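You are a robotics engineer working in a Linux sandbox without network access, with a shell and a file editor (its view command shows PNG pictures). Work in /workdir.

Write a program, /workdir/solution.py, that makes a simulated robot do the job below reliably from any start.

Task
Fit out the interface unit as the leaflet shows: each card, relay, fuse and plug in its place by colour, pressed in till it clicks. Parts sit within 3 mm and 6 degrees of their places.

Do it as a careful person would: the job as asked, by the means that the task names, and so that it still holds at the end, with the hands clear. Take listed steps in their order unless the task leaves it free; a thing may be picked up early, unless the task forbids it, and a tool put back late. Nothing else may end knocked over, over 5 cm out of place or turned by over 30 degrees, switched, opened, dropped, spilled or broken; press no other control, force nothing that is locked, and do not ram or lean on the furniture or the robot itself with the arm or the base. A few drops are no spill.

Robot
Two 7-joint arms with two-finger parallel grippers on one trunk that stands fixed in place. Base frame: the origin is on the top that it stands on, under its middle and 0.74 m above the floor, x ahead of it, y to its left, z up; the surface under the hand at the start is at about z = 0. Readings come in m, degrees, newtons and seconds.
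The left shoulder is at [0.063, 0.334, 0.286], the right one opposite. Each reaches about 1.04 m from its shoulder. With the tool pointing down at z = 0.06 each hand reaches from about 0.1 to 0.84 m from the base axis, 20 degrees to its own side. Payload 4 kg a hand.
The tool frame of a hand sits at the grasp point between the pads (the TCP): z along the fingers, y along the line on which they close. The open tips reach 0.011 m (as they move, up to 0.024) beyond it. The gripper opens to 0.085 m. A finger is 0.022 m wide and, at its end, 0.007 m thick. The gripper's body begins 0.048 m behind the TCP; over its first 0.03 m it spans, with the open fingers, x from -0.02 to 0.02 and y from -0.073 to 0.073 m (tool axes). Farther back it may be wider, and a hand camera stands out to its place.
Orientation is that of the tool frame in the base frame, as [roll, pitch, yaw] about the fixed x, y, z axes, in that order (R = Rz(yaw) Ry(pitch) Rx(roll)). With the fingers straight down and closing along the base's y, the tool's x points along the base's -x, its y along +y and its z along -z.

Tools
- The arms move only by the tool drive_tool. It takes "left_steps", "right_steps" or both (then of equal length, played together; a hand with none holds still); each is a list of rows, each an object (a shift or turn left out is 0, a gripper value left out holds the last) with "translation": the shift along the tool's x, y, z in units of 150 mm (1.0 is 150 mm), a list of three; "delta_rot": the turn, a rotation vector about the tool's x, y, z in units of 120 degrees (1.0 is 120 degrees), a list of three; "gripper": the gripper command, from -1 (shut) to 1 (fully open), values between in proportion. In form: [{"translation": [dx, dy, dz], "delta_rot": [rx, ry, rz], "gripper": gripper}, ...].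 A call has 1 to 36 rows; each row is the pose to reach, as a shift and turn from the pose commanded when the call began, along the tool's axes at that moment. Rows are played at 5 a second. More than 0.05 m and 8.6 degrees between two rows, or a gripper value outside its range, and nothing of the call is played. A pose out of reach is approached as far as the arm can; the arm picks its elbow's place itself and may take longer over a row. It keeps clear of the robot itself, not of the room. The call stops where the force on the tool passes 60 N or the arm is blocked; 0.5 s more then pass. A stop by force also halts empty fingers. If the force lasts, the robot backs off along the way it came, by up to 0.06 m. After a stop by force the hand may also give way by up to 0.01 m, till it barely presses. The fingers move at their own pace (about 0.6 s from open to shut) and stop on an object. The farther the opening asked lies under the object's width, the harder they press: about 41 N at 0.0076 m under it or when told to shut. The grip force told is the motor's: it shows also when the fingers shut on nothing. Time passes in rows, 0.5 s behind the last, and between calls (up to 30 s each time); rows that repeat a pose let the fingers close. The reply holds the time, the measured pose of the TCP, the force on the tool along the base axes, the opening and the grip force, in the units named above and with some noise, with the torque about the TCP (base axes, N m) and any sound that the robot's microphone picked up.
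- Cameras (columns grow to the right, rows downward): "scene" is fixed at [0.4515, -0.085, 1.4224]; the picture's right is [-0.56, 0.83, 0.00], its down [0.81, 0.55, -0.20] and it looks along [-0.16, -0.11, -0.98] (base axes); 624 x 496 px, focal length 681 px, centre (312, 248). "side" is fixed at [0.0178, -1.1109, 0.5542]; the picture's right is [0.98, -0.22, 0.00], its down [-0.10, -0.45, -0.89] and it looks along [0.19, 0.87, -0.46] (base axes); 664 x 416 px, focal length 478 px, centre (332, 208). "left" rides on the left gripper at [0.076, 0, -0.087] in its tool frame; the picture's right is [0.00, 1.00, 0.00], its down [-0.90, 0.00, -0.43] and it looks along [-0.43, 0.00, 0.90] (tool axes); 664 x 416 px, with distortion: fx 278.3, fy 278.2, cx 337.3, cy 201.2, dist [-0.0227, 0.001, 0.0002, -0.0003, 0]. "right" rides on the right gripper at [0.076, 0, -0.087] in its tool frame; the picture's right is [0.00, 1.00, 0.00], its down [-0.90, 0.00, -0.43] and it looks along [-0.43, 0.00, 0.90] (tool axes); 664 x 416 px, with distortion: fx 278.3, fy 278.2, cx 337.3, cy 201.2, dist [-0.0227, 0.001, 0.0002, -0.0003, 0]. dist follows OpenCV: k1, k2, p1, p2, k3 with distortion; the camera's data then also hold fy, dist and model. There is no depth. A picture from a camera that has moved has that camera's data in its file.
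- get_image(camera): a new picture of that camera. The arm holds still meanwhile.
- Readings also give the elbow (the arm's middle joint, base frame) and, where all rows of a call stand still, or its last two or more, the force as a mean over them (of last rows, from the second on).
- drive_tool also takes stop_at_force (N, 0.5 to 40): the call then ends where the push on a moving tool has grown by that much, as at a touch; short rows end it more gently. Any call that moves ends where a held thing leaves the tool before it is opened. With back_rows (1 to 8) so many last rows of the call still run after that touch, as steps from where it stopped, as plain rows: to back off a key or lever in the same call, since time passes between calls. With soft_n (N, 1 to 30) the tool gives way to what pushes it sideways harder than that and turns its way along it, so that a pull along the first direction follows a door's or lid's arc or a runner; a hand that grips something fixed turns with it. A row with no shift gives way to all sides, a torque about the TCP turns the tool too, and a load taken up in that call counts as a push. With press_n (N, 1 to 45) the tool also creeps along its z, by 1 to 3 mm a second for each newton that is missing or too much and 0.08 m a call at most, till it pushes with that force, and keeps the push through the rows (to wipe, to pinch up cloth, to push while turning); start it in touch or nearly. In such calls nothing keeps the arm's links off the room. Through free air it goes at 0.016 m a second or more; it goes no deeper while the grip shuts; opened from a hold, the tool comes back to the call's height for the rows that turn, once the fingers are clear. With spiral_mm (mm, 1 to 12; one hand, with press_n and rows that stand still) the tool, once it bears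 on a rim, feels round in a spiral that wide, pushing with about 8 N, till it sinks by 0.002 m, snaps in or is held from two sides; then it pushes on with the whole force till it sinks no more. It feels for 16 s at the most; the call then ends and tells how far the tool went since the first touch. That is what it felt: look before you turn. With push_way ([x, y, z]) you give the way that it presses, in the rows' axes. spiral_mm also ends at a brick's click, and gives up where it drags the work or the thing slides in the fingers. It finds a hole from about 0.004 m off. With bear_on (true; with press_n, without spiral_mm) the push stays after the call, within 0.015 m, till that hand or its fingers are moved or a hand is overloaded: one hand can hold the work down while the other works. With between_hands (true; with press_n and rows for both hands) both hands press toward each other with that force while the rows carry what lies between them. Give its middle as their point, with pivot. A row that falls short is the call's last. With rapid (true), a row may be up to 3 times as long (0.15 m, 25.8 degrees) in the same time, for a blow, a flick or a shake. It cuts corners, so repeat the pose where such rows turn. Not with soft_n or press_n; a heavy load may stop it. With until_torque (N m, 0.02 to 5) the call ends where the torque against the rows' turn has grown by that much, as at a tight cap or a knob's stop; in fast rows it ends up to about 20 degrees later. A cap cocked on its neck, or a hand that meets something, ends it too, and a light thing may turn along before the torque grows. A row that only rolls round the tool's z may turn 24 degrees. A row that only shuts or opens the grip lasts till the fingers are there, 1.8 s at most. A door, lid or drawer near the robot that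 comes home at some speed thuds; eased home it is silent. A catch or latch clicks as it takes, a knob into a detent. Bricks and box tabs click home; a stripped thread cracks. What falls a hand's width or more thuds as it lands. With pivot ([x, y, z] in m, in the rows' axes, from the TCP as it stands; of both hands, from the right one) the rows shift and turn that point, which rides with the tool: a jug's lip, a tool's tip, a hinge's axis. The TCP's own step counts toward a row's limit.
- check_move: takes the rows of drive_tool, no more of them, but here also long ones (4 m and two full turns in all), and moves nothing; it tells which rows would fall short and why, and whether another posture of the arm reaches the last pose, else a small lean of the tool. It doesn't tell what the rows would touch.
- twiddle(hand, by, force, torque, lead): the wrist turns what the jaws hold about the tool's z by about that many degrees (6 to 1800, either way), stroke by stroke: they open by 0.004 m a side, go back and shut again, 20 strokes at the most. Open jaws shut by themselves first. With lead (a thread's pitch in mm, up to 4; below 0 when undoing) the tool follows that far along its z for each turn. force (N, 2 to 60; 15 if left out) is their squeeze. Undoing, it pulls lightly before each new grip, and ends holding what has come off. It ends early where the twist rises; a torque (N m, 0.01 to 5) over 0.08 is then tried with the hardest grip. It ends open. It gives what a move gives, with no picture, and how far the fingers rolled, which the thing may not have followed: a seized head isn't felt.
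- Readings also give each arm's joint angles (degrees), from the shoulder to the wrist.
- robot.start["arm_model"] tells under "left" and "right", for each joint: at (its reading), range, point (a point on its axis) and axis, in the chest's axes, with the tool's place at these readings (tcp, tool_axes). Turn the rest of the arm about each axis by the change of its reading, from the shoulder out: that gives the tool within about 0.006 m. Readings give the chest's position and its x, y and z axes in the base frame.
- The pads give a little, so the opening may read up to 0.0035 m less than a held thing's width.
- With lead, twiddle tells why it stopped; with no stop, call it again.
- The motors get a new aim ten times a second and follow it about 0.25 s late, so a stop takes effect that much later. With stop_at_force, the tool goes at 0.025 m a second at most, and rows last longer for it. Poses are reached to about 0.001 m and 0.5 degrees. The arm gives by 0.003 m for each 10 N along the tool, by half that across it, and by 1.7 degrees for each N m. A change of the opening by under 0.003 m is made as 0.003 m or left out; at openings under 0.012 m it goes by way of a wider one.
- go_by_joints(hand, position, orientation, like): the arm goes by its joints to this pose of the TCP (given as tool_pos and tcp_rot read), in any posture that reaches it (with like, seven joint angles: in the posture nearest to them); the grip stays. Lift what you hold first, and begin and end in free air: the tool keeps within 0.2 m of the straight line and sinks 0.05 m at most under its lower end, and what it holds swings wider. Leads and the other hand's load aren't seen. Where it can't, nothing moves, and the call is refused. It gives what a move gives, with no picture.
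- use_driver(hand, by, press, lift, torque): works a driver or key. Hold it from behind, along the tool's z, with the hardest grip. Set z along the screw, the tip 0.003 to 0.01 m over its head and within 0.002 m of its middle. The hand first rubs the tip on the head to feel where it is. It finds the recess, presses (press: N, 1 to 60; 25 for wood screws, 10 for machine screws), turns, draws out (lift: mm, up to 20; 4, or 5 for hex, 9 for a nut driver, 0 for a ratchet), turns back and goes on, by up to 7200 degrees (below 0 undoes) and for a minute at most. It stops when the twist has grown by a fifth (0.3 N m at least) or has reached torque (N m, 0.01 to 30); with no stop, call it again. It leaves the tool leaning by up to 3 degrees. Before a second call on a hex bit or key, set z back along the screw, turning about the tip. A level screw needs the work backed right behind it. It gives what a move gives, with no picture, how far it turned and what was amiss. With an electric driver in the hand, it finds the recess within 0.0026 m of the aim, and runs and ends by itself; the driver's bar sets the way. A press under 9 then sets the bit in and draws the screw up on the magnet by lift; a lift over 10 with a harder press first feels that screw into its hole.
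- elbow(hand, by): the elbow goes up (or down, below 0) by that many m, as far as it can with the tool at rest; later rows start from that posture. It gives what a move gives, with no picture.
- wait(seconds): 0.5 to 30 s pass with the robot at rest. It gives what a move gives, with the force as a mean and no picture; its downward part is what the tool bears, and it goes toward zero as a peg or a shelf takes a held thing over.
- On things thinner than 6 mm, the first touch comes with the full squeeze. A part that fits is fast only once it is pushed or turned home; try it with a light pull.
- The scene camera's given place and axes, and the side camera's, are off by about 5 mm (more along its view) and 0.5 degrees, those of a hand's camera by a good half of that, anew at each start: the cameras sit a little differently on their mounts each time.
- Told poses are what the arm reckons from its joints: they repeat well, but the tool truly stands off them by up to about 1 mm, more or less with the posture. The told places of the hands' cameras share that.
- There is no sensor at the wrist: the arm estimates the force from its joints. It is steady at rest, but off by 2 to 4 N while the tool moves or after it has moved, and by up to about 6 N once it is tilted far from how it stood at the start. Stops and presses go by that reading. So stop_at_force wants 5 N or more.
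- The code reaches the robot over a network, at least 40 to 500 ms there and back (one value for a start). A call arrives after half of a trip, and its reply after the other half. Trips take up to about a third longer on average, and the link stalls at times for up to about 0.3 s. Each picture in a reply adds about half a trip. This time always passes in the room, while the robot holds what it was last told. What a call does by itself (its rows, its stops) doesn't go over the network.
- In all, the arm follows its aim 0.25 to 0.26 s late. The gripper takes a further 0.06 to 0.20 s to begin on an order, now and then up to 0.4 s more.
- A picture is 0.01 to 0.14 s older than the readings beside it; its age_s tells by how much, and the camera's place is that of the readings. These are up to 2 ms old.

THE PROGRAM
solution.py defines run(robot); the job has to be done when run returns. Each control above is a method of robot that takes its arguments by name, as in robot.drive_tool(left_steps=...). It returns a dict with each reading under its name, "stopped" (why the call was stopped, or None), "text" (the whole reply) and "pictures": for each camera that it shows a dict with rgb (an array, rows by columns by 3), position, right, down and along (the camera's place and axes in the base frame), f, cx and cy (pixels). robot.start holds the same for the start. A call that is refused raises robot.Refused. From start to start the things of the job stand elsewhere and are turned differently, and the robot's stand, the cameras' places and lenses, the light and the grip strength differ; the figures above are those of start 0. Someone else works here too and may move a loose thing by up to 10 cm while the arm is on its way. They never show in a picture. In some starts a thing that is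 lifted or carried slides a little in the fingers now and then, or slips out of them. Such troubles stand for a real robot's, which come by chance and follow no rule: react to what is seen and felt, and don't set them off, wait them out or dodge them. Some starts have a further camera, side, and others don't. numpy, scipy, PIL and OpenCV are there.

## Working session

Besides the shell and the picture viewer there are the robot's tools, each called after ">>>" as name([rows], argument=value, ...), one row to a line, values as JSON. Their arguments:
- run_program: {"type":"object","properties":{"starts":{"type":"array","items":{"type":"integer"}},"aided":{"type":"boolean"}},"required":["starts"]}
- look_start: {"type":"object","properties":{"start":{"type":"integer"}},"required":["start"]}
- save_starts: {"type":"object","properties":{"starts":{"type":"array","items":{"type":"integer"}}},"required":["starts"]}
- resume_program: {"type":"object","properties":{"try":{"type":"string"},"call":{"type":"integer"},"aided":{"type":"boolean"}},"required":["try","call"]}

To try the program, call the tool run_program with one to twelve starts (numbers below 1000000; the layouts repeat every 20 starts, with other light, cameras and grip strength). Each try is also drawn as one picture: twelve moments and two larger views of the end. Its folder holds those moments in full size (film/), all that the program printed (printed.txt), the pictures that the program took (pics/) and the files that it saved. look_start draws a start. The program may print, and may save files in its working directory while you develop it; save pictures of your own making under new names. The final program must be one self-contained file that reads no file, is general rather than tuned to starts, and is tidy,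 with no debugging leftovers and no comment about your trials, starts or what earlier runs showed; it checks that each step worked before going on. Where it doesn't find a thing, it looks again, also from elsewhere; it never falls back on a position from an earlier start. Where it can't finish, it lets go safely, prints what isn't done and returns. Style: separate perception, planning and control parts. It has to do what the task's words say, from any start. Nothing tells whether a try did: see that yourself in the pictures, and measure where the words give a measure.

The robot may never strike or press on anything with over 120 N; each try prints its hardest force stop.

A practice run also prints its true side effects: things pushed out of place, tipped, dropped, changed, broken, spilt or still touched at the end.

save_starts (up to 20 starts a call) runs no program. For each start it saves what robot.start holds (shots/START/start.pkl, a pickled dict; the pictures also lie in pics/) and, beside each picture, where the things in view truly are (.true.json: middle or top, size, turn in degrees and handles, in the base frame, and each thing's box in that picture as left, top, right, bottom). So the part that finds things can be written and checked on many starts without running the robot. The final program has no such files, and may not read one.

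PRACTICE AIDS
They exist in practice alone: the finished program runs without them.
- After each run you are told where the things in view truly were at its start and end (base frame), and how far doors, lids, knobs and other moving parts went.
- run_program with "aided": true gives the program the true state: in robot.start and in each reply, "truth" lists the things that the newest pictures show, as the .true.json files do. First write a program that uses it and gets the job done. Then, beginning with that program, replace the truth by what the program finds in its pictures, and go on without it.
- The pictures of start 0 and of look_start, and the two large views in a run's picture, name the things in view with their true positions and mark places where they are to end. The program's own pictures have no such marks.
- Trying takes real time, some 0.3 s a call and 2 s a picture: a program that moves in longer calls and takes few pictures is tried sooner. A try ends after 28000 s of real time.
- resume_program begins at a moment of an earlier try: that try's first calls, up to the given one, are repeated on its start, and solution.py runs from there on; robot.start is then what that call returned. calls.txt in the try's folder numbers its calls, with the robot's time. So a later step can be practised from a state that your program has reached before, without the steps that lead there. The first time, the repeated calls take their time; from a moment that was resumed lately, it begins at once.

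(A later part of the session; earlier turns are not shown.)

```bash
cd /workdir; cat dev/src/00_head.py dev/src/10_models.py
```

```text
"""Fit out the interface unit as its leaflet shows.

The program surveys the bench with the hand cameras, calibrates them on the unit, reads the leaflet and then fits
the cards, relays, fuses and plugs in the leaflet's order. Each part is found by fitting a box model to pictures,
taken with a grip that is clear both where it lies and where it goes, and pressed in until it clicks.

Lengths are in millimetres and angles in degrees; a pose is a 4 x 4 matrix in the base frame.
"""
import heapq
import itertools
from collections import Counter
from dataclasses import dataclass, field
from functools import cached_property, lru_cache

import cv2
import numpy as np
from scipy.optimize import least_squares, linear_sum_assignment
from scipy.spatial.transform import Rotation

# ======================================================================================================================
# Geometry
# ======================================================================================================================

UP = np.array([0.0, 0.0, 1.0])


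def pose_of(rotation=np.eye(3), position=(0, 0, 0)):
    rotation, position = np.asarray(rotation, float), np.asarray(position, float)
    pose = np.zeros(np.broadcast_shapes(rotation.shape[:-2], position.shape[:-1]) + (4, 4))
    pose[..., :3, :3], pose[..., :3, 3], pose[..., 3, 3] = rotation, position, 1
    return pose


def shift(x=0.0, y=0.0, z=0.0):
    return pose_of(position=(x, y, z))


def turn(axis, degrees):
    angles = np.asarray(degrees, float)
    matrices = Rotation.from_euler(axis, angles.reshape(-1, 1), degrees=True).as_matrix()
    return pose_of(matrices.reshape(angles.shape + (3, 3)))


def flat_pose(x, y, yaw):
    return shift(x, y) @ turn("z", yaw)


def heading(pose):
    return np.degrees(np.arctan2(pose[1, 0], pose[0, 0]))


def swivelled(pose, angles):
    """The pose turned about the vertical through its origin, once for each angle."""
    return shift(*pose[:3, 3]) @ turn("z", angles) @ pose_of(pose[:3, :3])


def twist(vector):
    """The pose of a small motion, given as a shift and a rotation vector."""
    return pose_of(Rotation.from_rotvec(vector[3:], degrees=True).as_matrix(), vector[:3])


def twist_of(pose):
    return np.r_[pose[:3, 3], Rotation.from_matrix(pose[:3, :3]).as_rotvec(degrees=True)]


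def inverse(pose):
    back = np.swapaxes(pose[..., :3, :3], -1, -2)
    return pose_of(back, -(back @ pose[..., :3, 3:])[..., 0])


def apply(pose, points):
    return np.asarray(points, float) @ pose[:3, :3].T + pose[:3, 3]


def raised(pose, height):
    return shift(z=height) @ pose


def unit(vectors):
    return vectors / (np.linalg.norm(vectors, axis=-1, keepdims=True) + 1e-12)


def difference(a, b):
    """Distance and angle between two poses."""
    step = twist_of(inverse(a) @ b)
    return np.linalg.norm(step[:3]), np.linalg.norm(step[3:])


def ramp(values, low, high):
    return np.clip((values - low) / (high - low), 0, 1)


class Solids:
    """A set of boxes, each with a pose, half sizes and a radius by which it is rounded out."""

    def __init__(self, poses=(), half=(), radius=0.0):
        self.poses = np.asarray(poses, float).reshape(-1, 4, 4)
        self.half = np.asarray(half, float).reshape(-1, 3)
        self.radius = np.broadcast_to(np.asarray(radius, float), len(self.half))

    def __add__(self, other):
        return Solids(np.r_[self.poses, other.poses], np.r_[self.half, other.half], np.r_[self.radius, other.radius])

    def __len__(self):
        return len(self.half)

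    def __getitem__(self, index):
        return Solids(self.poses[index], self.half[index], self.radius[index])

    def at(self, pose):
        return Solids(pose @ self.poses, self.half, self.radius)

    def grown(self, margin):
        return Solids(self.poses, self.half, self.radius + margin)

    def near(self, point, distance):
        local = ((point - self.poses[:, :3, 3])[:, None] @ self.poses[:, :3, :3])[:, 0]
        return self[np.linalg.norm(local - np.clip(local, -self.half, self.half), axis=1) < distance + self.radius]

    def corners(self):
        signs = np.array(list(itertools.product((-1, 1), repeat=3)))
        local = signs * (self.half + self.radius[:, None])[:, None]
        return local @ np.swapaxes(self.poses[:, :3, :3], 1, 2) + self.poses[:, None, :3, 3]

    def surface(self):
        """Points spread over all faces, with their normals, the area each stands for and the box it belongs to."""
        face = np.array(list(itertools.product(np.linspace(-0.8, 0.8, 5), np.linspace(-0.8, 0.8, 5), (-1, 1))))
        local = np.concatenate([np.roll(face, turns, axis=1) for turns in range(3)])
        outward, axes = np.trunc(local), np.swapaxes(self.poses[:, :3, :3], 1, 2)
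        points = (local * self.half[:, None]) @ axes + self.poses[:, None, :3, 3]
        areas = np.where(outward == 0, 0.4 * self.half[:, None], 1).prod(-1)
        return points.reshape(-1, 3), (outward @ axes).reshape(-1, 3), areas.ravel(), np.arange(areas.size) // len(local)

    def hide(self, eye, points):
        """For each point, whether a box lies between it and the eye."""
        if not len(self):
            return np.zeros(len(points), bool)
        rotations = self.poses[:, :3, :3]
        start = ((eye - self.poses[:, :3, 3])[:, None] @ rotations)
        way = (points - eye)[None] @ rotations
        way[np.abs(way) < 1e-9] = 1e-9
        half = (self.half + self.radius[:, None] - 0.15)[:, None]
        first, second = (-half - start) / way, (half - start) / way
        enter, leave = np.minimum(first, second).max(-1), np.maximum(first, second).min(-1)
        return ((enter < leave) & (enter < 1) & (leave > 0)).any(0)

    def gaps(self, poses, body, cap=40.0):
        """Least distance to a body for each row of poses (rows x boxes of the body), capped, by separating axes."""
        result = np.full(len(poses), cap)
        if not len(self) or not len(poses):
            return result
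        centres = poses[..., :3, 3].reshape(-1, 3)
        local = (centres[None] - self.poses[:, None, :3, 3]) @ self.poses[:, :3, :3]
        outside = local - np.clip(local, -self.half[:, None], self.half[:, None])
        size = np.tile(np.linalg.norm(body.half, axis=1) + body.radius, len(poses))
        own, other = np.nonzero(np.linalg.norm(outside, axis=-1) - size - self.radius[:, None] < cap)
        row, box = np.divmod(other, len(body))
        axes = np.swapaxes(poses[row, box, :3, :3], 1, 2) @ self.poses[own, :3, :3]
        crossed = np.cross(np.eye(3)[None, :, None], axes[:, None]).reshape(-1, 9, 3)
        tests = unit(np.concatenate([np.broadcast_to(np.eye(3), axes.shape), axes, crossed,
                                     outside[own, other][:, None]], axis=1))
        apart = (np.abs(tests @ local[own, other][..., None]) - np.abs(tests) @ self.half[own][..., None]
                 - np.abs(tests @ np.swapaxes(axes, 1, 2)) @ body.half[box][..., None])[..., 0]
        apart[np.linalg.norm(tests, axis=-1) < 0.5] = -np.inf
        np.minimum.at(result, row, apart.max(1) - self.radius[own] - body.radius[box])
        return result


def box(xs, ys, zs, radius=0.0):
    """A box from its extents; a single number stands for a size that is centred on zero."""
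    limits = np.array([(-e / 2, e / 2) if np.isscalar(e) else sorted(e) for e in (xs, ys, zs)], float)
    return Solids(shift(*limits.mean(1)), np.diff(limits, axis=1)[:, 0] / 2, radius)


def joined(solids):
    return sum(solids, Solids())


def box_edges(solids):
    pairs = [(a, a | bit) for a in range(8) for bit in (1, 2, 4) if not a & bit]
    return solids.corners()[:, pairs].reshape(-1, 2, 3)


def outline(points):
    points = np.asarray(points, float)
    return np.stack([points, np.roll(points, -1, axis=0)], axis=1)


def rectangle(x, y, z, width, length):
    return outline([(x + a * width / 2, y + b * length / 2, z) for a, b in ((-1, -1), (1, -1), (1, 1), (-1, 1))])


def ring(x, y, z, radius, sides=6):
    angles = np.arange(sides) * 2 * np.pi / sides
    reach = radius / np.cos(np.pi / sides)
    return outline(np.c_[x + reach * np.cos(angles), y + reach * np.sin(angles), np.full(sides, z)])


# ======================================================================================================================
# Models of the hardware. Seen from the front of a thing, x runs to the right, y to the back and z up.
# ======================================================================================================================

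HALF_TURNS = turn("z", [0, 180])


class Shape:
    """What a thing looks like: its boxes with the finish of each, and the lines along which pictures show edges."""

    def __init__(self, boxes, edges):
        self.solids = joined(solid for solid, _ in boxes)
        self.finishes = [finish for _, finish in boxes]
        self.edges = np.concatenate(edges)


class Kind(Shape):
    """A kind of part. Its origin is under the middle of its foot, and "paint" stands for the colour of each part.

    holds: for each axis along which the fingers may close, the box that the pads can take
    foot: how deep it goes into its socket
    entry: how far above its seat it first meets the unit, if that is not at the socket
    lift: how far it is raised before it is carried off
    lie: how far it is tipped when it lies on a wide side
    """

    def __init__(self, name, boxes, marks, holds, foot, entry=None, lift=70.0, lie=90.0, symmetric=True):
        super().__init__(boxes, [box_edges(solid) for solid, _ in boxes] + marks)
        self.name, self.holds, self.foot, self.entry, self.lift = name, holds, foot, entry or foot, lift
        self.turns = HALF_TURNS if symmetric else HALF_TURNS[:1]
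        self.height = self.solids.corners()[..., 2].max()
        self.middle = np.array([0, 0, self.height / 2])
        self.lyings = [self.resting(turn("y", lie) @ flip) for flip in HALF_TURNS]
        self.rests = self.lyings[:1] + [self.resting(turn("x", a)) for a in (0, 90, 180)] if symmetric else self.lyings

    def alike(self, a, b):
        """Whether two poses show the part turned about the same way."""
        return any(difference(a @ flip, b)[1] < 25 for flip in self.turns)

    def resting(self, rotation):
        """The pose in which the part, turned so, rests on the bench with its middle over the origin."""
        pose = rotation @ shift(*-self.middle)
        return raised(pose, -self.solids.at(pose).corners()[..., 2].min())


RELAY = Kind("relay", [(box(12, 18, (0, 8)), "dark"), (box(21, 28, (8, 12)), "dark"), (box(21, 28, (12, 44)), "paint")],
             [rectangle(0, 0, 44, 9, 14)], foot=8,
             holds={0: box(21, 28, (8, 44)), 1: box(21, 28, (8, 44)), 2: box(12, 18, (0, 44))})
FUSE = Kind("fuse", [(box(4, 24, (0, 10)), "grey"), (box(9, 29, (10, 29)), "paint"), (box(11, 30, (29, 32)), "paint")],
            [], foot=10, lie=87, holds={0: box(11, 30, (10, 32)), 1: box(9, 30, (10, 32)), 2: box(4, 24, (0, 32))})
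PLUG = Kind("plug", [(box(8, 24, (0, 9)), "paint"), (box(15, 27, (9, 28)), "paint")],
            [ring(0, 5 * i, 28.5, 1.9, 4) for i in range(-2, 3)], foot=9,
            holds={0: box(15, 27, (9, 28)), 1: box(15, 27, (9, 28)), 2: box(8, 24, (0, 28))})
CARD = Kind("card", [(box(6, (-22, 34), (0, 8)), None), (box(10, (-28, 40), (8, 18)), None),
                     (box(1.6, 100, (11, 98)), "green"), (box(24, 120, (98, 100.5)), "paint"),
                     (box(18, (-48, -18), (100.5, 101.1)), "dark"), (box(14, 30, (100.5, 120.5)), "paint")],
            [ring(0, y, 101, 2.6) for y in (-55, 55)], foot=8, entry=83, lift=140, lie=85.5, symmetric=False,
            holds={1: box(14, 30, (100.5, 120.5))})

# The sockets of the unit in the order of the leaflet: the kind each takes and the pose of a part that sits home in it.
CAGE_X, CAGE_TOP, CAGE_PITCH = -92.0, 110.0, 25.4
ROW_X, RELAY_Y, FUSE_Y = (20, 60, 100, 140), 34.0, -40.0
SOCKETS = ([(CARD, shift(CAGE_X + CAGE_PITCH * i, 0, 16)) for i in range(-2, 3)]
           + [(RELAY, shift(x, RELAY_Y, 24)) for x in ROW_X]
           + [(FUSE, shift(x, FUSE_Y, 16)) for x in ROW_X[:2]]
           + [(PLUG, shift(x, FUSE_Y, 17)) for x in ROW_X[2:]])
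COLOURS = {CARD: ("red", "white", "yellow", "green", "blue"), RELAY: ("orange", "orange", "purple", "purple"),
           FUSE: ("pink", "teal"), PLUG: ("green", "green")}


def make_unit():
    boxes = [(box(324, 148, (0, 10)), "grey"), (box((CAGE_X - 66, CAGE_X + 66), 120, (10, 24)), "dark")]
    edges = [rectangle(0, 0, 10, 324, 148)]
    for i, x in enumerate(ROW_X):
        boxes += [(box((x - 14, x + 14), (RELAY_Y - 32, RELAY_Y + 32), (16, 32)), "dark"),
                  (box((x - 10, x + 10), (FUSE_Y - 19, FUSE_Y + 19), (10, 26)), "dark" if i < 2 else None)]
        edges += [rectangle(x, RELAY_Y, 32, 27.9, 63.8), rectangle(x, RELAY_Y, 32, 12.7, 18.7),
                  rectangle(x, FUSE_Y, 26, 19.8, 37.7), rectangle(x, FUSE_Y, 26, 4.5 if i < 2 else 8.5, 24.5)]
        edges += [ring(x + dx, RELAY_Y + dy, 33, 2.8) for dx in (-8, 0, 8) for dy in (-25, 25)]
    for side in (-1, 1):
        rail = box((CAGE_X - 66, CAGE_X + 66), (54.5 * side, 64 * side), (98, CAGE_TOP))
        boxes += [(box((CAGE_X + 66 * side, CAGE_X + 68.5 * side), 132, (10, CAGE_TOP)), None), (rail, "grey")]
        boxes += [(box(8.8, (47 * side, 54 * side), (24, 108)).at(shift(seat[0, 3])), "dark") for _, seat in SOCKETS[:5]]
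        edges.append(box_edges(rail))
    return Shape(boxes, edges + [rectangle(seat[0, 3], 6, 24, 6.6, 56.6) for _, seat in SOCKETS[:5]])


UNIT = make_unit()
UNIT_BULK = (box(324, 148, (0, 10)) + box(22, 190, (0, 8)) + box((CAGE_X - 69, CAGE_X + 69), 132, (0, CAGE_TOP))
             + box((6, 160), (RELAY_Y - 32, RELAY_Y + 32), (0, 33)) + box((10, 150), (FUSE_Y - 19, FUSE_Y + 19), (0, 26)))

# The holder for the small parts, with the pose of a part that stands in each pocket.
HOLDER_TOP = 16.0
POCKETS = [(kind, shift(x, y, HOLDER_TOP - kind.foot))
           for y, kinds in ((32, [RELAY] * 4), (-32, [PLUG, FUSE] * 2)) for x, kind in zip((-69, -23, 23, 69), kinds)]
HOLDER = Shape([(box(190, 120, (0, HOLDER_TOP)), "paint")],
               [box_edges(box(190, 120, (0, HOLDER_TOP)))]
               + [rectangle(*seat[:2, 3], HOLDER_TOP, *(2 * kind.solids.half[0, :2] + 2)) for kind, seat in POCKETS])

# The rack for the cards, with the pose of a card in each slot.
SLOTS = [shift(40 * i, 0, 6) for i in range(-2, 3)]
RACK_BULK = box(200, 120, (0, 40))


def rack_with_cards(slots):
    boxes = [(CARD.solids[i].at(slot), finish) for slot in slots for i, finish in ((2, None), (3, "paint"))]
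    return Shape([(RACK_BULK, None if len(slots) > 3 else "rose")] + boxes,
                 [box_edges(RACK_BULK)] + [box_edges(CARD.solids[3].at(slot)) for slot in slots])


# The leaflet on its stand, with the origin under the middle of its lower edge. On the sheet, y runs up the page.
SHEET = turn("x", 60.5)
PLAN = SHEET @ shift(151.5, 68)   # the drawing of the finished unit from above
PLAN_SCALE = 0.279
LEAFLET = Shape([(box(xs, ys, (-1, 0)).at(SHEET), finish) for xs, ys, finish in (
                    ((0, 210), (0, 36), "grey"), ((106, 197), (47, 89), "ink"), ((10, 50), (58, 95), "ink"),
                    ((55, 210), (96, 125), "grey"), ((-210, 0), (0, 130), "grey"))]
                + [(box(420, (-30, -6), (-1, 0)), "bench")]
                + [(box((215 * side, 240 * side), (-30, 40), (-1, 0)), "bench") for side in (-1, 1)],
                [apply(SHEET, rectangle(0, 148.5, 0.2, 420, 297)),
                 apply(PLAN, rectangle(0, 0, 0.2, 324 * PLAN_SCALE, 148 * PLAN_SCALE))]
                + [apply(SHEET, [[(x, 10, 0.2), (x, 287, 0.2)]]) for x in range(-200, 201, 100)])
LEAFLET_BULK = box(424, (-3, 302), (-60, 2)).at(SHEET) + box(424, (60, 196), (0, 100)) + box(424, (130, 196), (0, 250))

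# The bench as seen from the unit, which is bolted to its middle: its top, the wall at its left and the rail at its back.
BENCH_TOP = box(4000, 4000, (-100, 0))
BENCH_AREA = ((-590, 590), (-400, 370))
BENCH_BORDERS = box((-1200, -610), 3000, (0, 1500)) + box(3000, (380, 800), (0, 300))

# Room that is kept free while the things on the bench have not been located.
ROOM_FOR_SMALL_PARTS = box(4000, 4000, (0, 55))
ROOM_FOR_ANYTHING = box(4000, 4000, (0, 135)) + box(4000, (0, 310), (-300, 0)).at(shift(0, 60) @ SHEET)

# The robot's own fixed parts: the two shoulder columns and the mast between them.
ROBOT_BULK = (joined(box(0, (y, y), (0, 290), 52).at(shift(60)) for y in (-330, 330))
              + joined(box(70, 70, (0, 50), 2).at(turn("z", yaw)) + box(96, 40, (0, 50), 2).at(turn("z", 2 * yaw))
                       for yaw in (0, 45))
              + box((-115, 78), 56, (50, 112)) + box(0, 0, (0, 1100), 24).at(shift(z=100) @ turn("y", -13.5)))

CAMERA_MOUNT = pose_of(np.array([[0, 1, 0], [-0.903, 0, -0.4297], [-0.4297, 0, 0.903]]).T, (76.4, 0, -87))
PAD_WIDTH, PAD_LENGTH, FULL_OPENING = 22.0, 38.0, 85.0


def finger_tip(opening):
    """How far the finger tips reach beyond the TCP; they swing on links as they open."""
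    return 24 - 57 + np.sqrt(57 ** 2 - (opening / 2 - 6) ** 2)


def fingers(opening, closed_to=None):
    """Pads and finger backs, swept from one opening to a narrower one."""
    inner = opening if closed_to is None else closed_to
    near, far = finger_tip(opening) - PAD_LENGTH, finger_tip(inner)
    return joined(box(PAD_WIDTH, (side * inner / 2, side * (opening / 2 + 7)), (near, far))
                  + box(16, (side * (inner / 2 + 7), side * (opening / 2 + 14)), (near, far - 6)) for side in (-1, 1))


def finger_links(opening):
    """The palm, and the bars between the hinges of both fingers."""

    def bar(start, end, width):
        (y, z), (dy, dz) = np.add(start, end) / 2, np.subtract(end, start)
        return box(width - 6, 6, np.hypot(dy, dz) + 6, 3.5).at(shift(0, y, z) @ turn("x", np.degrees(np.arctan2(-dy, dz))))

    half, level = opening / 2, finger_tip(opening) - 47
    inner, outer, wide = (half + 6, level), (half + 22, level), 56 + half / 3
    knuckle = wide, level - np.sqrt(56 ** 2 - (wide - outer[0]) ** 2)
    bars = bar(inner, outer, 28) + bar(outer, knuckle, 26) + bar(inner, (13, -83), 39) + bar(knuckle, (31, -88), 22)
    return joined(bars.at(flip) for flip in HALF_TURNS) + box(40, 78, (-105, -48))


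HAND_BODY = (box(50, 50, (-186, -117), 14) + box((-59, -35), 38, (-126, -84)) + box((35, 86), 96, (-180, -130))
             + box(28, 28, (-28, 0)).at(CAMERA_MOUNT) + box(0, 0, (-310, -200), 46))


def hand_bulk(opening, closed_to=None):
    """Everything from the wrist on, with more room kept around the parts that are farther from the finger tips."""
    return fingers(opening, closed_to) + finger_links(opening).grown(1.5) + HAND_BODY.grown(4)
```

```bash
cd /workdir; cat dev/src/30_kin.py dev/src/32_look.py dev/src/33_grip.py
```

```text
# ======================================================================================================================
# Planning: arm postures and routes
# ======================================================================================================================

ELBOW_SWINGS = np.array([0, -15, 15, -30, 30, -45, 45, -60, 60])
PARKED = np.array([0.0, -5, 0, 45, 0, 45, 0])


def zyz_angles(rotations, flip):
    """Angles of turns about z, y and z that make up the rotations; flip (1 or -1) is the sign of the middle one."""
    first = np.arctan2(flip * rotations[..., 1, 2], flip * rotations[..., 0, 2])
    middle = flip * np.arccos(np.clip(rotations[..., 2, 2], -1, 1))
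    last = np.arctan2(flip * rotations[..., 2, 1], -flip * rotations[..., 2, 0])
    return np.degrees(np.stack([first, middle, last], axis=-1))


class Kinematics:
    """One arm: three joints at the shoulder, one at the elbow and three at the wrist."""

    def __init__(self, model, chest):
        self.limits = np.array(model["range"], float)
        self.axes, self.points = np.zeros((7, 3)), np.zeros((7, 3))
        moved = np.eye(4)
        for i, reading in enumerate(model["at"]):
            back = inverse(moved) @ chest
            self.axes[i] = unit(back[:3, :3] @ model["axis"][i])
            self.points[i] = apply(back, 1000 * np.array(model["point"][i]))
            moved = moved @ self.joint_motion(i, np.array([reading]))[0]
        tool_axes = Rotation.from_matrix(np.array(model["tool_axes"]).T).as_matrix()
        self.home = inverse(moved) @ chest @ pose_of(tool_axes, 1000 * np.array(model["tcp"]))
        self.signs = np.sign(self.axes.sum(1))
        heights = np.r_[self.points[[1, 3, 5], 2], self.home[2, 3]]
        self.shoulder = np.r_[self.points[0, :2], heights[0]]
        self.upper, self.fore, self.hand = np.diff(heights)
        self.links = joined(box(0, 0, span, radius).at(shift(*self.points[joint]))
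                            for joint, span, radius in ((1, (170, self.upper), 60), (3, (0, self.fore), 56)))

    def joint_motion(self, joint, angles):
        rotations = Rotation.from_rotvec(np.outer(angles, self.axes[joint]), degrees=True).as_matrix()
        return pose_of(rotations, self.points[joint] - rotations @ self.points[joint])

    def forward(self, postures):
        """The tool's poses and the poses of the two long links, for rows of joint angles."""
        postures = np.atleast_2d(postures)
        chain = list(itertools.accumulate((self.joint_motion(i, postures[:, i]) for i in range(7)), np.matmul))
        return chain[6] @ self.home, np.stack([chain[2], chain[4]], axis=1) @ self.links.poses

    def tool(self, posture):
        return self.forward(posture)[0][0]

    def postures(self, tools):
        """Joint angles (tools x options x 7) for the elbow swings and both wrist bends, and how strained each is."""
        span = tools[:, None, :3, 3] - self.hand * tools[:, None, :3, 2] - self.shoulder
        distance, ahead = np.linalg.norm(span, axis=-1, keepdims=True), unit(span)
        along = np.clip((distance ** 2 + self.upper ** 2 - self.fore ** 2) / (2 * distance), -self.upper, self.upper)
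        aside = unit(np.cross(UP, ahead))
        swing = np.radians(ELBOW_SWINGS)[:, None]
        outward = np.cross(ahead, aside) * np.cos(swing) + aside * np.sin(swing)
        upper = (ahead * along + outward * np.sqrt(self.upper ** 2 - along ** 2)) / self.upper
        hinge = np.cross(outward, ahead)
        bend = np.degrees(np.arccos(np.clip((upper * unit(span - self.upper * upper)).sum(-1), -1, 1)))
        frames = np.stack([np.cross(hinge, upper), hinge, upper], axis=-1)
        forward, backward = zyz_angles(frames, 1), zyz_angles(frames, -1)
        shoulder = np.where(np.abs(forward[..., 2:]) <= 90, forward, backward)
        forearm = frames @ turn("y", bend)[..., :3, :3]
        wrist = np.swapaxes(forearm, -1, -2) @ tools[:, None, :3, :3] @ self.home[:3, :3].T
        angles = np.concatenate([np.concatenate([shoulder, bend[..., None], zyz_angles(wrist, flip)], axis=-1)
                                 for flip in (1, -1)], axis=1) * self.signs
        room = np.minimum(angles - self.limits[:, 0], self.limits[:, 1] - angles) - (10, 4, 10, 2, 10, 4, 8)
        room[..., 3] = np.minimum(room[..., 3], angles[..., 3] - 22)
        strain = (np.exp(-np.maximum(room, 0) / 6).sum(-1) + np.tile(np.abs(ELBOW_SWINGS), 2) / 90
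                  + np.abs(angles[..., 4]) / 180)
        return angles, np.where(room.min(-1) > 0, strain, np.inf)

    def best_postures(self, tools, rise, obstacles):
        """For each pose the easiest posture at the top of a straight rise from it, and its cost (inf if none)."""
        low, strain = self.postures(tools)
        high, strain_high = self.postures(raised(tools, rise))
        costs = np.maximum(strain, strain_high)
        costs[np.abs(high - low)[..., 3:].max(-1) > 70] = np.inf
        open_ones = np.nonzero(np.isfinite(costs))
        gaps = obstacles.gaps(self.forward(low[open_ones])[1], self.links, 50) if len(open_ones[0]) else 0
        costs[open_ones] += np.where(gaps > 10, (50 - gaps) / 40, np.inf)
        best, rows = costs.argmin(1), np.arange(len(tools))
        return high[rows, best], costs[rows, best]

    def reaching(self, posture, goal):
        """The posture near the given one that brings the tool to the goal, leaning where it has to."""
        weights = np.array([1, 1, 1, 0.7, 0.7, 0.7])
        for _ in range(8):
            tools = self.forward(posture + np.r_[np.zeros((1, 7)), np.eye(7)])[0]
            errors = np.array([twist_of(inverse(goal) @ tool) for tool in tools]) * weights
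            slopes = errors[1:] - errors[0]
            step = np.linalg.solve(slopes @ slopes.T + 0.3 * np.eye(7), -slopes @ errors[0])
            posture = np.clip(posture + np.clip(step, -15, 15), self.limits[:, 0] + 3, self.limits[:, 1] - 1)
        return posture

    def bulk(self, posture, opening):
        tools, links = self.forward(posture)
        return Solids(links[0], self.links.half, self.links.radius) + hand_bulk(opening).at(tools[0])


def plan_route(kinematics, start, goal, load, obstacles, barred=()):
    """Postures between which the joints can move evenly while the arm and its load keep clear; None if none is found."""

    def gaps(postures):
        tools, links = kinematics.forward(postures)
        return np.minimum(obstacles.gaps(tools[:, None] @ load.poses, load, 25),
                          obstacles.gaps(links, kinematics.links, 25))

    end_gaps = gaps([start, goal])
    end_points = kinematics.forward([start, goal])[0][:, :3, 3]

    def is_clear(a, b):
        if any(np.abs(np.r_[a, b] - leg).max() < 2 for leg in barred):
            return False
        postures = np.linspace(a, b, int(np.abs(a - b).max() / 2) + 3)
        away = np.linalg.norm(kinematics.forward(postures)[0][:, None, :3, 3] - end_points, axis=-1)
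        return (gaps(postures) >= np.minimum(18, (end_gaps - 1.5 + 0.15 * away).min(1))).all()

    nodes = [start, goal]
    for offsets in ([], [(0, 0, 50), (0, 0, 110), (0, 0, 200)],
                    [(x, y, z) for x, y in ((90, 0), (-70, 0), (30, 90), (30, -90)) for z in (90, 220)] + [(0, 0, 350)]):
        nodes += [kinematics.reaching(posture, shift(*offset) @ kinematics.tool(posture)) for offset in offsets
                  for posture in (start, goal, (start + goal) / 2)]
        queue, reached = [(0.0, 0.0, (0,))], set()
        while queue:
            _, length, path = heapq.heappop(queue)
            last = path[-1]
            if last in reached or (len(path) > 1 and not is_clear(nodes[path[-2]], nodes[last])):
                continue
            if last == 1:
                return [nodes[i] for i in path[1:]]
            reached.add(last)
            for i in set(range(len(nodes))) - reached:
                total = length + np.linalg.norm(nodes[i] - nodes[last]) + 10
                heapq.heappush(queue, (total + np.linalg.norm(nodes[i] - goal), total, path + (i,)))
    return None


# ======================================================================================================================
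# Planning: where to look from
# ======================================================================================================================

VIEW_DIRECTIONS = [(0, 0)] + [(azimuth, slant) for slant in (14, 28, 42) for azimuth in range(0, 360, 45)]
VIEW_POSES = np.array([turn("z", azimuth) @ turn("y", slant) @ turn("z", roll - azimuth) @ turn("x", 180)
                       for azimuth, slant in VIEW_DIRECTIONS for roll in range(0, 360, 30)])


def patch(centre, width, length=None):
    """A level grid of points around a place."""
    steps = np.linspace(-0.5, 0.5, 5)
    return centre + np.array([(a * width, b * (length or width), 0) for a in steps for b in steps])


def plan_views(arm, points, distance, obstacles, blockers, earlier=(), line=-UP):
    """Postures, best first, in which the camera sees the points along about the given line and unlike earlier views."""
    cameras = shift(*points.mean(0)) @ VIEW_POSES @ shift(z=-distance) @ turn("x", -8)
    tools = cameras @ inverse(CAMERA_MOUNT)
    postures, costs = arm.kinematics.best_postures(tools, 0, obstacles)
    bulk = hand_bulk(FULL_OPENING)
    costs[obstacles.gaps(tools[:, None] @ bulk.poses, bulk) < 22] = np.inf
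    costs += np.abs(postures - arm.posture).max(1) / 90
    costs += np.degrees(np.arccos(np.clip(VIEW_POSES[:, :3, 2] @ unit(line), -1, 1))) / 22
    own = fingers(FULL_OPENING) + finger_links(FULL_OPENING)
    for i in np.flatnonzero(np.isfinite(costs)):
        seen = (arm.camera.frames(arm.camera.pixels(apply(inverse(cameras[i]), points)), 15)
                & ~(own.grown(5).at(tools[i]) + blockers).hide(cameras[i, :3, 3], points))
        costs[i] += 12 * (1 - seen.mean())
        costs[i] += sum(5 * ramp(difference(cameras[i], view.pose)[1], 100, 20) for view in earlier)
    return [(costs[i], postures[i], tools[i]) for i in np.argsort(costs)[:6] if np.isfinite(costs[i])]


# ======================================================================================================================
# Planning: grips, and transfers of a part from one place to another
# ======================================================================================================================

GRIP_PLAY = 10.0     # how much wider than a part the fingers are as they come down around it
LEAST_GAP = 1.4      # between the fingers and anything that they must not touch
MOST_TILT = 58.0     # of the tool from the vertical


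@dataclass(eq=False)
class Grip:
    pose: np.ndarray   # of the tool in the part's frame
    width: float
    cost: float


@dataclass(eq=False)
class Transfer:
    """A way to take a part to a target pose, with the postures above both ends."""
    arm: "Arm"
    grip: Grip
    target: np.ndarray
    above_source: np.ndarray
    above_target: np.ndarray
    cost: float
    staged: bool = False   # the target is a free place on the bench


@lru_cache(maxsize=None)
def grip_table(kind, axis):
    """Tool poses (angles x offsets) that close along an axis of the part, and how much of it the pads then cover."""
    hold = kind.holds[axis]
    middle = hold.poses[0] @ pose_of(np.roll(np.eye(3), axis - 1, axis=0))
    half = np.roll(hold.half[0], 1 - axis)
    tip = finger_tip(2 * half[1])
    offsets = [(x, 0, depth - tip) for x in range(-14, 15, 2) for depth in np.arange(-4, 16, 1.0)]
    poses = turn("y", np.arange(0, 360, 5))[:, None] @ pose_of(position=offsets)
    section = np.array([(x, 0, z, 1) for x in np.linspace(-0.95, 0.95, 20) * half[0]
                        for z in np.linspace(-0.95, 0.95, 20) * half[2]])
    x, _, z, _ = np.moveaxis(inverse(poses).astype(np.float32) @ section.T.astype(np.float32), -2, 0)
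    covered = (np.abs(x) < PAD_WIDTH / 2) & (z < tip) & (z > tip - PAD_LENGTH)
    return middle @ poses, 4 * half[0] * half[2] * covered.mean(-1)


def tilts(tools):
    return np.degrees(np.arccos(np.clip(-tools[..., 2, 2], -1, 1)))


def fitting_grips(kind, ends):
    """Grips whose fingers keep clear at all the ends, each of which is a pose of the part with the obstacles there."""
    grips = []
    for axis, hold in kind.holds.items():
        if any(abs(pose[2, axis]) > 0.3 for pose, _ in ends):
            continue
        width = 2 * hold.half[0, axis]
        poses, areas = grip_table(kind, axis)
        leans = np.array([tilts(pose @ poses) for pose, _ in ends])
        costs = 1.5 * np.log(400 / np.clip(areas, 1, 400)) + 0.5 * ((leans / 45) ** 2).sum(0) + areas / 4000
        costs[(areas < 40) | (leans > MOST_TILT).any(0)] = np.inf
        jaws = fingers(width + GRIP_PLAY, width) + finger_links(width + GRIP_PLAY).grown(1.5)
        flanges = kind.solids[kind.solids.half[:, axis] > width / 2 + 3]
        for pose, obstacles in ends:
            left = np.isfinite(costs)
            around = obstacles.near(apply(pose, kind.middle), 190) + flanges.at(pose)
            gaps = around.gaps((pose @ poses[left])[:, None] @ jaws.poses, jaws, 5)
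            costs[left] += np.where(gaps < LEAST_GAP, np.inf, 0.12 * (5 - gaps))
        for row, offset in enumerate(costs.argmin(1)):
            if np.isfinite(costs[row, offset]):
                grips += [Grip(poses[row, offset] @ flip, width, costs[row, offset]) for flip in HALF_TURNS]
    return grips


def reach_costs(arm, grips, poses, lift, obstacles):
    """For a part in each of the poses and each of the grips: the posture above it, and its cost (inf if none)."""
    tools = (poses[:, None] @ np.array([grip.pose for grip in grips])).reshape(-1, 4, 4)
    postures, costs = arm.kinematics.best_postures(tools, lift, obstacles)
    left = np.isfinite(costs)
    gaps = obstacles.gaps(tools[left, None] @ HAND_BODY.poses, HAND_BODY, 20)
    costs[left] += np.where(gaps < 6, np.inf, (20 - gaps) / 14)
    return postures.reshape(len(poses), len(grips), 7), costs.reshape(len(poses), len(grips))


def transfers(arm, kind, grips, source, targets, obstacles, most=None):
    """The ways in which an arm can take a part from the source to any of the targets, with the given grips."""
    if not grips:
        return []
    (starts,), (costs,) = reach_costs(arm, grips, source[None], kind.lift, obstacles)
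    costs = costs + [grip.cost for grip in grips]
    chosen = [i for i in np.argsort(costs)[:most] if np.isfinite(costs[i])]
    if not chosen:
        return []
    ends, end_costs = reach_costs(arm, [grips[i] for i in chosen], targets, kind.lift, obstacles)
    totals = costs[chosen] + end_costs + np.abs(ends - starts[chosen]).max(-1) / 250
    return [Transfer(arm, grips[chosen[j]], targets[i], starts[chosen[j]], ends[i, j], totals[i, j])
            for i, j in zip(*np.nonzero(np.isfinite(totals)))]


def free_places(bench, part, count=14):
    """Places on the bench, spread out and as near the part as may be, with room for it and the fingers."""
    spots = bench.spots(20, 0.0)[2:-2, 2:-2].reshape(-1, 3)
    room = box(0, 0, (0, 40))
    gaps = bench.things(part).gaps(pose_of(position=spots)[:, None] @ room.poses, room, 150)
    costs = np.linalg.norm(spots - part.centre, axis=1) / 4 - np.minimum(gaps, 110)
    costs[gaps < 0.7 * part.kind.height + 35] = np.inf
    places = []
    while len(places) < count and np.isfinite(costs.min()):
        places.append(spots[costs.argmin()])
        costs[np.linalg.norm(spots - places[-1], axis=1) < 75] = np.inf
    return places


def plan_direct(part, seat, bench, workspaces):
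    """Transfers straight into the socket. The workspaces give the obstacles for each arm."""
    plans = []
    for target in seat @ part.kind.turns:
        grips = fitting_grips(part.kind, [(part.pose, bench.obstacles(part)), (target, bench.obstacles(part))])
        for arm, obstacles in workspaces.items():
            plans += transfers(arm, part.kind, grips, part.pose, target[None], obstacles)
    return plans


def plan_staged(part, seat, bench, workspaces):
    """Transfers that lay the part on a free place, turned so that it can be taken into the socket from there."""
    kind, plans = part.kind, []
    layings = np.concatenate([shift(*place) @ turn("z", np.arange(0, 360, 30)) for place in free_places(bench, part)])
    for rest in kind.lyings:
        places, onward = layings @ rest, {}
        grips = fitting_grips(kind, [(part.pose, bench.obstacles(part)), (rest, BENCH_TOP)])
        for target in seat @ kind.turns if grips else []:
            onward_grips = fitting_grips(kind, [(target, bench.obstacles(part)), (rest, BENCH_TOP)])
            for arm, obstacles in workspaces.items():
                for way in transfers(arm, kind, onward_grips, target, places, obstacles, most=4):
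                    onward[way.target.tobytes()] = min(way.cost, onward.get(way.target.tobytes(), np.inf))
        good = sorted(places, key=lambda place: onward.get(place.tobytes(), np.inf))[:min(40, len(onward))]
        for arm, obstacles in workspaces.items() if good else []:
            for way in transfers(arm, kind, grips, part.pose, np.array(good), obstacles, most=8):
                way.cost, way.staged = onward[way.target.tobytes()] + 0.4 * way.cost + 1, True
                plans.append(way)
    return plans
```

```bash
cd /workdir; cat dev/src/40_arm.py dev/src/23_find.py dev/dbg.py dev/build.py
```

```text
# ======================================================================================================================
# Control: one arm
# ======================================================================================================================

TOUCH = 9.0   # N, at which a descent stops


class Setback(Exception):
    """A step did not work out; the bench has to be looked at again before the next attempt."""


@dataclass
class Load:
    part: Part          # with the pose from which it was taken
    grip: np.ndarray    # the tool's pose in the part's frame, as last seen
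    width: float


class Arm:
    """One arm with its hand and camera, driven in this program's units."""

    def __init__(self, robot, side):
        self.robot, self.side = robot, side
        start = robot.start
        chest = pose_of(np.array(start["chest axes"], float).T, 1000 * np.array(start["chest position"]))
        self.kinematics = Kinematics(start["arm_model"][side], chest)
        self.camera = Camera.of(start["pictures"][side])
        self.read(start)
        self.load = None     # what the fingers hold
        self.unit = None     # the unit's pose as this arm and its camera make it out

    def read(self, reply):
        rotation = Rotation.from_euler("xyz", reply[f"{self.side}_tcp_rot"], degrees=True).as_matrix()
        self.pose = pose_of(rotation, 1000 * np.array(reply[f"{self.side}_tool_pos"]))
        self.posture = np.array(reply[f"{self.side}_joint angles"], float)
        self.opening = 1000 * reply[f"{self.side}_grip_width"]
        self.force = np.array(reply[f"{self.side}_wrist_force"], float)
        return reply

    @property
    def parking(self):
        return np.where([0, 0, 0, 0, 1, 0, 1], self.posture, PARKED)

    @property
    def is_parked(self):
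        return np.abs(self.posture - self.parking)[[1, 3, 5]].max() < 8

    def drive(self, rows, **options):
        return self.read(self.robot.drive_tool(**{f"{self.side}_steps": rows}, **options))

    def view_of(self, picture):
        return View(self.camera, picture["rgb"].astype(np.float32), camera_pose(picture), self.pose, self.opening)

    def picture(self):
        return self.view_of(self.robot.get_image(camera=self.side)["pictures"][self.side])

    def swing(self, posture):
        """Moves the joints evenly to a posture. Tells whether the robot took the order."""
        legs = int(np.abs(posture - self.posture)[:6].max() / 50) + 1
        for step in np.linspace(self.posture, posture, legs + 1)[1:]:
            pose = self.kinematics.tool(step)
            angles = Rotation.from_matrix(pose[:3, :3]).as_euler("xyz", degrees=True)
            try:
                reply = self.read(self.robot.go_by_joints(hand=self.side, position=(pose[:3, 3] / 1000).tolist(),
                                                          orientation=angles.tolist(), like=step.tolist()))
            except self.robot.Refused:
                return False
            if reply["stopped"]:
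                raise Setback(f"the {self.side} arm was stopped on its way: {reply['stopped']}")
        return True

    def rows_to(self, pose, stride):
        step = twist_of(inverse(self.pose) @ pose)
        count = int(max(np.linalg.norm(step[:3]) / stride, np.linalg.norm(step[3:]) / 4)) + 1
        return [{"translation": (step[:3] * share / 150).tolist(), "delta_rot": (step[3:] * share / 120).tolist()}
                for share in np.linspace(0, 1, min(count, 36) + 1)[1:]]

    def move(self, pose, stride=20.0, **options):
        """Moves the tool along a straight line. Tells whether it arrived."""
        reply = self.drive(self.rows_to(pose, stride), **options)
        distance, angle = difference(self.pose, pose)
        return not reply["stopped"] and distance < 2.5 and angle < 1.5

    def descend(self, pose):
        """Moves gently, up to a touch. Tells whether it arrived."""
        return self.move(pose, 5, stop_at_force=TOUCH)

    def rise(self, height):
        self.move(raised(self.pose, height), 12)

    def feel_home(self, force):
        """Feels for the opening under the load and pushes it in. Tells whether it clicked."""
        for _ in range(3):
            level = self.pose[2, 3]
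            if self.press_down(force, spiral_mm=3):
                return True
            if level - self.pose[2, 3] < 2.5:
                break
        return False

    def check_load(self):
        if self.load and self.opening < self.load.width - 4:
            part, self.load = self.load.part, None
            raise Setback(f"the {part} has slipped out of the fingers")

    def press_down(self, force, **options):
        """Presses straight down. Tells whether something clicked."""
        down = self.pose[:3, :3].T @ -UP
        return "snap" in self.drive([{}] * 10, press_n=force, push_way=down.tolist(), **options).get("heard", "")

    def open_to(self, opening):
        if abs(opening - self.opening) > 1.5:
            self.drive([{"gripper": float(np.clip(2 * opening / FULL_OPENING - 1, -1, 1))}])

    def hand(self):
        """The hand and what it holds, in the tool's frame."""
        held = self.load.part.kind.solids.at(inverse(self.load.grip)) if self.load else Solids()
        return hand_bulk(self.opening) + held




# ======================================================================================================================
# Perception: finding the things of the job
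# ======================================================================================================================


@dataclass(eq=False)
class Part:
    kind: Kind
    colour: str
    pose: np.ndarray
    loose: bool = False   # it rests on a level top instead of standing in a pocket, slot or socket

    def __str__(self):
        return f"{self.colour} {self.kind.name}"

    @property
    def centre(self):
        return apply(self.pose, self.kind.middle)

    @property
    def bulk(self):
        return self.kind.solids.at(self.pose)


def best_of(fits):
    return max(fits, key=lambda fit: fit.merit)


def locate_unit(view):
    return refit_unit(view, search_widely([view], UNIT, flat_pose(320, 0, -90), (200, 400), 180, 28, blockers=ROBOT_BULK))


def refit_unit(view, pose):
    """Fits the unit with a camera that is not calibrated yet, so that it may seem a little too near, far or tilted."""
    line = unit(pose[:3, 3] - view.eye)
    return max((fit_upright([view], UNIT, shift(*depth * line) @ pose, 4, 1, 4, 0.5, reaches=(4, 3, 2.5, 2, 1.5))
                for depth in (-7, 0, 7)), key=lambda fit: fit.support)


def locate(views, shape, near, radius, swivel, level, **options):
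    """The pose of a large thing that stands on the bench within the radius of a pose; None if it does not show."""
    fit = fit_upright(views, shape, search_widely(views, shape, near, radius, swivel, level, **options), 4, 1.5, **options)
    return fit.pose if fit.support > 0.2 and fit.agreement > 0.5 else None


def read_leaflet(view, leaflet):
    """The colour for each socket, from the drawing of the finished unit; None if it does not show clearly."""
    nudges = np.array(list(itertools.product(np.arange(-6, 6.1, 0.5), np.arange(-6, 6.1, 0.5), [0])))
    tables = {kind: [] for kind in COLOURS}
    for kind, seat in SOCKETS:
        patch = kind.solids[kind.finishes.index("paint")].surface()[0] * (0.6, 0.9, 0)
        points = apply(leaflet @ PLAN, nudges[:, None] + apply(seat, np.unique(patch, axis=0)) * (PLAN_SCALE, PLAN_SCALE, 0))
        if not view.sees(points[len(nudges) // 2]).all():
            return None
        tables[kind].append([view.sample(likeness(view, colour), view.pixels(points)).mean(1) * (colour != "white")
                             for colour in COLOURS[kind]])
    nudge = sum(np.max(table, axis=1).sum(0) for table in tables.values()).argmax()
    colours = []
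    for kind, table in tables.items():
        shares = np.array(table)[..., nudge]
        for row, column in zip(*linear_sum_assignment(-shares)):
            colours.append(COLOURS[kind][column])
            if colours[-1] != "white" and shares[row, column] < max(0.1, shares[row].max()):
                return None
    return colours


def recognise(views, kind, poses, blockers):
    """The part that stands in about one of the poses, in a pocket or slot; None if there is none."""
    fits = [fit_upright(views, kind, pose, 2, 1.5, 0.3, 1.5, paint=COLOURS[kind], blockers=blockers) for pose in poses]
    fit = best_of(fits)
    shares = {colour: agreement(views, kind, fit.pose, colour, blockers) for colour in COLOURS[kind]}
    colour = max(shares, key=shares.get)
    return Part(kind, colour, fit.pose) if fit.support > 0.3 and shares[colour] > 0.45 else None


def parts_in_holder(views, holder, blockers):
    """The holder's pose, the right way round, and the parts that stand in it."""
    holder = best_of(fit_upright(views, HOLDER, holder @ flip, 3, 1.5, paint="rose", blockers=blockers)
                     for flip in HALF_TURNS).pose
    found = [recognise(views, kind, [holder @ seat], blockers + HOLDER.solids.at(holder)) for kind, seat in POCKETS]
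    return holder, [part for part in found if part]


def cards_in_rack(views, rack, slots, blockers):
    """The rack's pose and the cards that stand in it, given the slots that are thought to be filled."""
    rack = fit_upright(views, rack_with_cards(slots), rack, 3, 1.5, paint=COLOURS[CARD], blockers=blockers).pose
    found = []
    for slot in SLOTS:
        around = joined(CARD.solids.at(other) for other in slots if other is not slot) + RACK_BULK
        found.append(recognise(views, CARD, [rack @ slot @ flip for flip in HALF_TURNS], blockers + around.at(rack)))
    return rack, [card for card in found if card]


def spot_paint(views, colour, spots, blockers):
    """Places in a level grid of spots, clearest first, where the views show a patch of the colour."""
    cover = np.zeros(spots.shape[:2], np.float32)
    for view in views:
        values = view.sample(likeness(view, colour), view.pixels(spots))
        values[values > 0] *= view.sees(spots[values > 0], blockers)
        cover = np.maximum(cover, cv2.blur(values, (7, 7)))
    places = []
    while cover.max() > 0.2 and len(places) < 5:
        places.append(spots[np.unravel_index(cover.argmax(), cover.shape)])
        cover[np.linalg.norm(spots - places[-1], axis=-1) < 30] = 0
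    return places


def identify_loose(views, kind, colour, place, blockers):
    """Fits of a part that rests on the bench near the place, in each way that its colours allow, best first."""
    poses = np.concatenate([shift(*place[:2]) @ turn("z", np.arange(0, 360, 10)) @ rest for rest in kind.rests])
    cell = max(1.0, kind.height / 50)
    matches, guesses = search(views, kind, poses, 22 * cell, 12, cell, blockers, colour), []
    for score, pose in matches:
        if score > 0.6 * matches[0][0] and len(guesses) < 8 and not any(kind.alike(pose, other) for other in guesses):
            guesses.append(pose)
    fits = [fit_upright(views, kind, pose, 2, 5, paint=colour, blockers=blockers) for pose in guesses]
    return sorted(fits, key=lambda fit: -fit.merit)


def refit_part(view, part, blockers):
    """Fits a part again from close by, where it may seem up to a few millimetres from where it was thought to be."""
    nudges = [(0, 0), (3, 0), (-3, 0), (0, 3), (0, -3)]
    return best_of(fit_upright([view], part.kind, shift(*nudge) @ part.pose, 2, 2.5, 0.3, 0.3 if part.loose else 1.5,
                               paint=part.colour, blockers=blockers) for nudge in nudges)


def fit_held(view, part, grip):
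    """Fits the part between the fingers, where it can only shift along the pads and swing about them."""
    pads = view.tool @ shift(z=finger_tip(view.opening) - 10)
    expected = inverse(pads) @ view.tool @ inverse(grip)

    def fit_from(x, z, swing, spread):
        pose = pads @ shift(x, 0, z) @ turn("y", swing) @ expected
        return fit_edges([view], part.kind, pose, pads, (spread, 0.3, spread, 0.2, 2 * spread, 0.2), paint=part.colour)

    unmoved = fit_from(0, 0, 0, 0.8)
    slid = best_of(fit_from(*start, 2) for start in itertools.product((-4, 0, 4), (-3, 1, 5), (-6, 0, 6)))
    return slid if slid.merit > 1.15 * unmoved.merit else unmoved


# ======================================================================================================================
# Perception: what is known about the bench
# ======================================================================================================================


@dataclass
class Bench:
    unit: np.ndarray = None
    leaflet: np.ndarray = None
    holder: np.ndarray = None
    rack: np.ndarray = None
    parts: list = field(default_factory=list)     # those that wait to be fitted
    fitted: dict = field(default_factory=dict)    # by the number of the socket
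    unexplored: Solids = field(default_factory=lambda: box(4000, 4000, (0, 280)))

    def things(self, without=None):
        """All that stands on the bench and may hide something."""
        fixtures = ((UNIT_BULK, self.unit), (LEAFLET_BULK, self.leaflet), (HOLDER.solids, self.holder),
                    (RACK_BULK, self.rack))
        return (ROBOT_BULK + joined(bulk.at(pose) for bulk, pose in fixtures if pose is not None)
                + joined(part.bulk for part in self.parts + list(self.fitted.values()) if part is not without))

    def obstacles(self, without=None):
        borders = BENCH_BORDERS.at(flat_pose(320, -185, -90) if self.unit is None else self.unit)
        return self.things(without) + BENCH_TOP + borders + self.unexplored

    def spots(self, cell, level):
        """A level grid over the bench top."""
        xs, ys = np.meshgrid(*(np.arange(*span, cell) for span in BENCH_AREA))
        return apply(self.unit, np.stack([xs, ys, np.full(xs.shape, level)], axis=-1))


# ---- debugging wrapper (development only)
import time as _t, pickle as _pk, traceback as _tb
np.set_printoptions(suppress=True, linewidth=200, precision=1)
_LOG = open('log.txt', 'w'); _ST = {'clock': 0, 'truth': [], 'n': 0, 'pic': 0}; _KEEP = []
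def log(*a):
    print('%6.1f #%d' % (_ST['clock'], _ST['n']), *a, file=_LOG, flush=True)
_print = print
def print(*a, **k):
    _print(*a, **k)
    if 'file' not in k: log('>>>', *a)
def _wrap(owner, name, after):
    old = owner[name] if isinstance(owner, dict) else getattr(owner, name)
    def new(*a, **k):
        r = old(*a, **k)
        try: after(r, *a, **k)
        except Exception: log('DBGERR', _tb.format_exc())
        return r
    if isinstance(owner, dict): owner[name] = new
    else: setattr(owner, name, new)
def _f(f): return 'sup %.2f agr %.2f seen %.2f' % (f.support, f.agreement, f.seen)
def _keep(tag, view, **k):
    views = view if isinstance(view, list) else [view]
    _KEEP.append(dict(tag=tag, n=_ST['n'], views=[dict(cam=dict(v.camera.__dict__), image=v.image.astype(np.uint8), told=v.told_pose, tool=v.tool, opening=v.opening) for v in views], **k))
def _terr(name, centre):
    c = [np.array(t['centre']) * 1000 - centre for t in _ST['truth'] if t['name'].split()[0] == name.split()[0] and t['name'].split()[-1] == name.split()[-1]]
    return min(c, key=np.linalg.norm) if c else None
G = globals()
_wrap(G, 'locate_unit', lambda r, v: log('unit', _f(r), r.pose[:3, 3], '%.1f' % heading(r.pose)))
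_wrap(G, 'refit_unit', lambda r, v, p: log(' refit_unit', _f(r)))
_wrap(G, 'calibrate', lambda r, v, f: log('calibrate', r[0][:2, 3], '%.2f misfit %.2f' % (heading(r[0]), r[1]), twist_of(v[0].camera.correction), v[0].camera.gains * 100))
_wrap(G, 'locate', lambda r, v, *a, **k: log('locate', None if r is None else (r[:2, 3], round(heading(r), 1))))
_wrap(G, 'read_leaflet', lambda r, *a: log('leaflet', r and ' '.join(c[:3] for c in r)))
_wrap(G, 'parts_in_holder', lambda r, *a: log('holder', round(heading(r[0])), [str(p) for p in r[1]]))
_wrap(G, 'cards_in_rack', lambda r, *a: log('rack', round(heading(r[0])), [(p.colour, round(heading(p.pose))) for p in r[1]]))
def _il(r, v, kind, col, place, b):
    log('identify', col, kind.name, len(v), place[:2], ['%.2f/%.2f' % (f.support, f.agreement) for f in r[:3]], r and _terr(col + ' ' + kind.name, apply(r[0].pose, kind.middle)))
    _keep('identify', v, kind=kind.name, colour=col, place=place, pose=r[0].pose if r else None)
_wrap(G, 'identify_loose', _il)
def _rp(r, v, part, b):
    log('refit', part, _f(r), 'moved', twist_of(inverse(part.pose) @ r.pose), 'truth', _terr(str(part), apply(r.pose, part.kind.middle)))
    _keep('refit', v, kind=part.kind.name, colour=part.colour, pose=r.pose, before=part.pose)
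_wrap(G, 'refit_part', _rp)
def _fh(r, v, part, grip):
    pads = v.tool @ shift(z=finger_tip(v.opening) - 10)
    log('held', part, _f(r), 'moved', twist_of(inverse(pads) @ r.pose @ grip @ inverse(v.tool) @ pads), 'truth', _terr(str(part), apply(r.pose, part.kind.middle)))
    _keep('held', v, kind=part.kind.name, colour=part.colour, pose=r.pose, grip=grip)
_wrap(G, 'fit_held', _fh)
_wrap(Crew, 'sight_unit', lambda r, s, arm, v, place: log(' sight', (inverse(arm.unit @ place) @ r @ place)[:3, 3]))
def _ch(r, s, number, failed):
    part, p = r
    log('== socket', number, part, 'loose' if part.loose else '', p.arm.side, 'STAGED' if p.staged else '', 'cost %.1f grip %.1f w %d tilt %d/%d cam%+.1f' % (p.cost, p.grip.cost, p.grip.width, tilts(part.pose @ p.grip.pose), tilts(p.target @ p.grip.pose), (p.target @ p.grip.pose)[2, 0]), p.target[:2, 3], 'cpu %.0f' % _t.process_time())
_wrap(Job, 'choose', _ch)
def _mv(r, s, pose, *a, **k):
    if not r: log('  move short', pose[:3, 3] - s.pose[:3, 3], 'ang %.1f' % difference(pose, s.pose)[1], 'F', s.force)
_wrap(Arm, 'move', _mv)
_wrap(Crew, 'go', lambda r, s, arm, p: r or log('  NO ROUTE', arm.side, arm.posture, p))
_run = run
def run(robot):
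    def hook(name):
        old = getattr(robot, name)
        def new(**k):
            _ST['n'] += 1
            side = 'left' if 'left_steps' in k or k.get('hand') == 'left' else 'right'
            before = _ST.get(side)
            try: r = old(**k)
            except robot.Refused as e: log('  REFUSED', name, str(e)[:150]); raise
            _ST['clock'] = r.get('clock', _ST['clock'])
            if r.get('truth'): _ST['truth'] = r['truth']
            if side + '_tool_pos' in r: _ST[side] = np.array(r[side + '_tool_pos']) * 1000
            if 'press_n' in k: log('  press', k['press_n'], _ST[side] - before, 'F', r[side + '_wrist_force'], 'w %.1f' % (1000 * r[side + '_grip_width']), r.get('heard'), (r['stopped'] or '')[30:110])
            elif r.get('stopped') or r.get('heard'): log('  ', name, 'heard', r.get('heard'), (r['stopped'] or '')[:140])
            return r
        setattr(robot, name, new)
    for n in ('drive_tool', 'go_by_joints', 'get_image'): hook(n)
    try: _run(robot)
    except Exception: log(_tb.format_exc()); _print(_tb.format_exc()[-400:])
    finally:
        log('END cpu %.0f' % _t.process_time()); _pk.dump(_KEEP, open('keep.pkl', 'wb'))
import sys,glob
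src=''.join(open(f).read() for f in sorted(glob.glob('/workdir/dev/src/*.py'))).rstrip('\n')+'\n'
open('/workdir/dev/sol.py','w').write(src)
if len(sys.argv)>1:
    for f in sys.argv[1:]:
        if f!='final': src+='\n\n'+open(f).read()
    open('/workdir/solution.py','w').write(src)
print(len(src.splitlines()),'lines')
```

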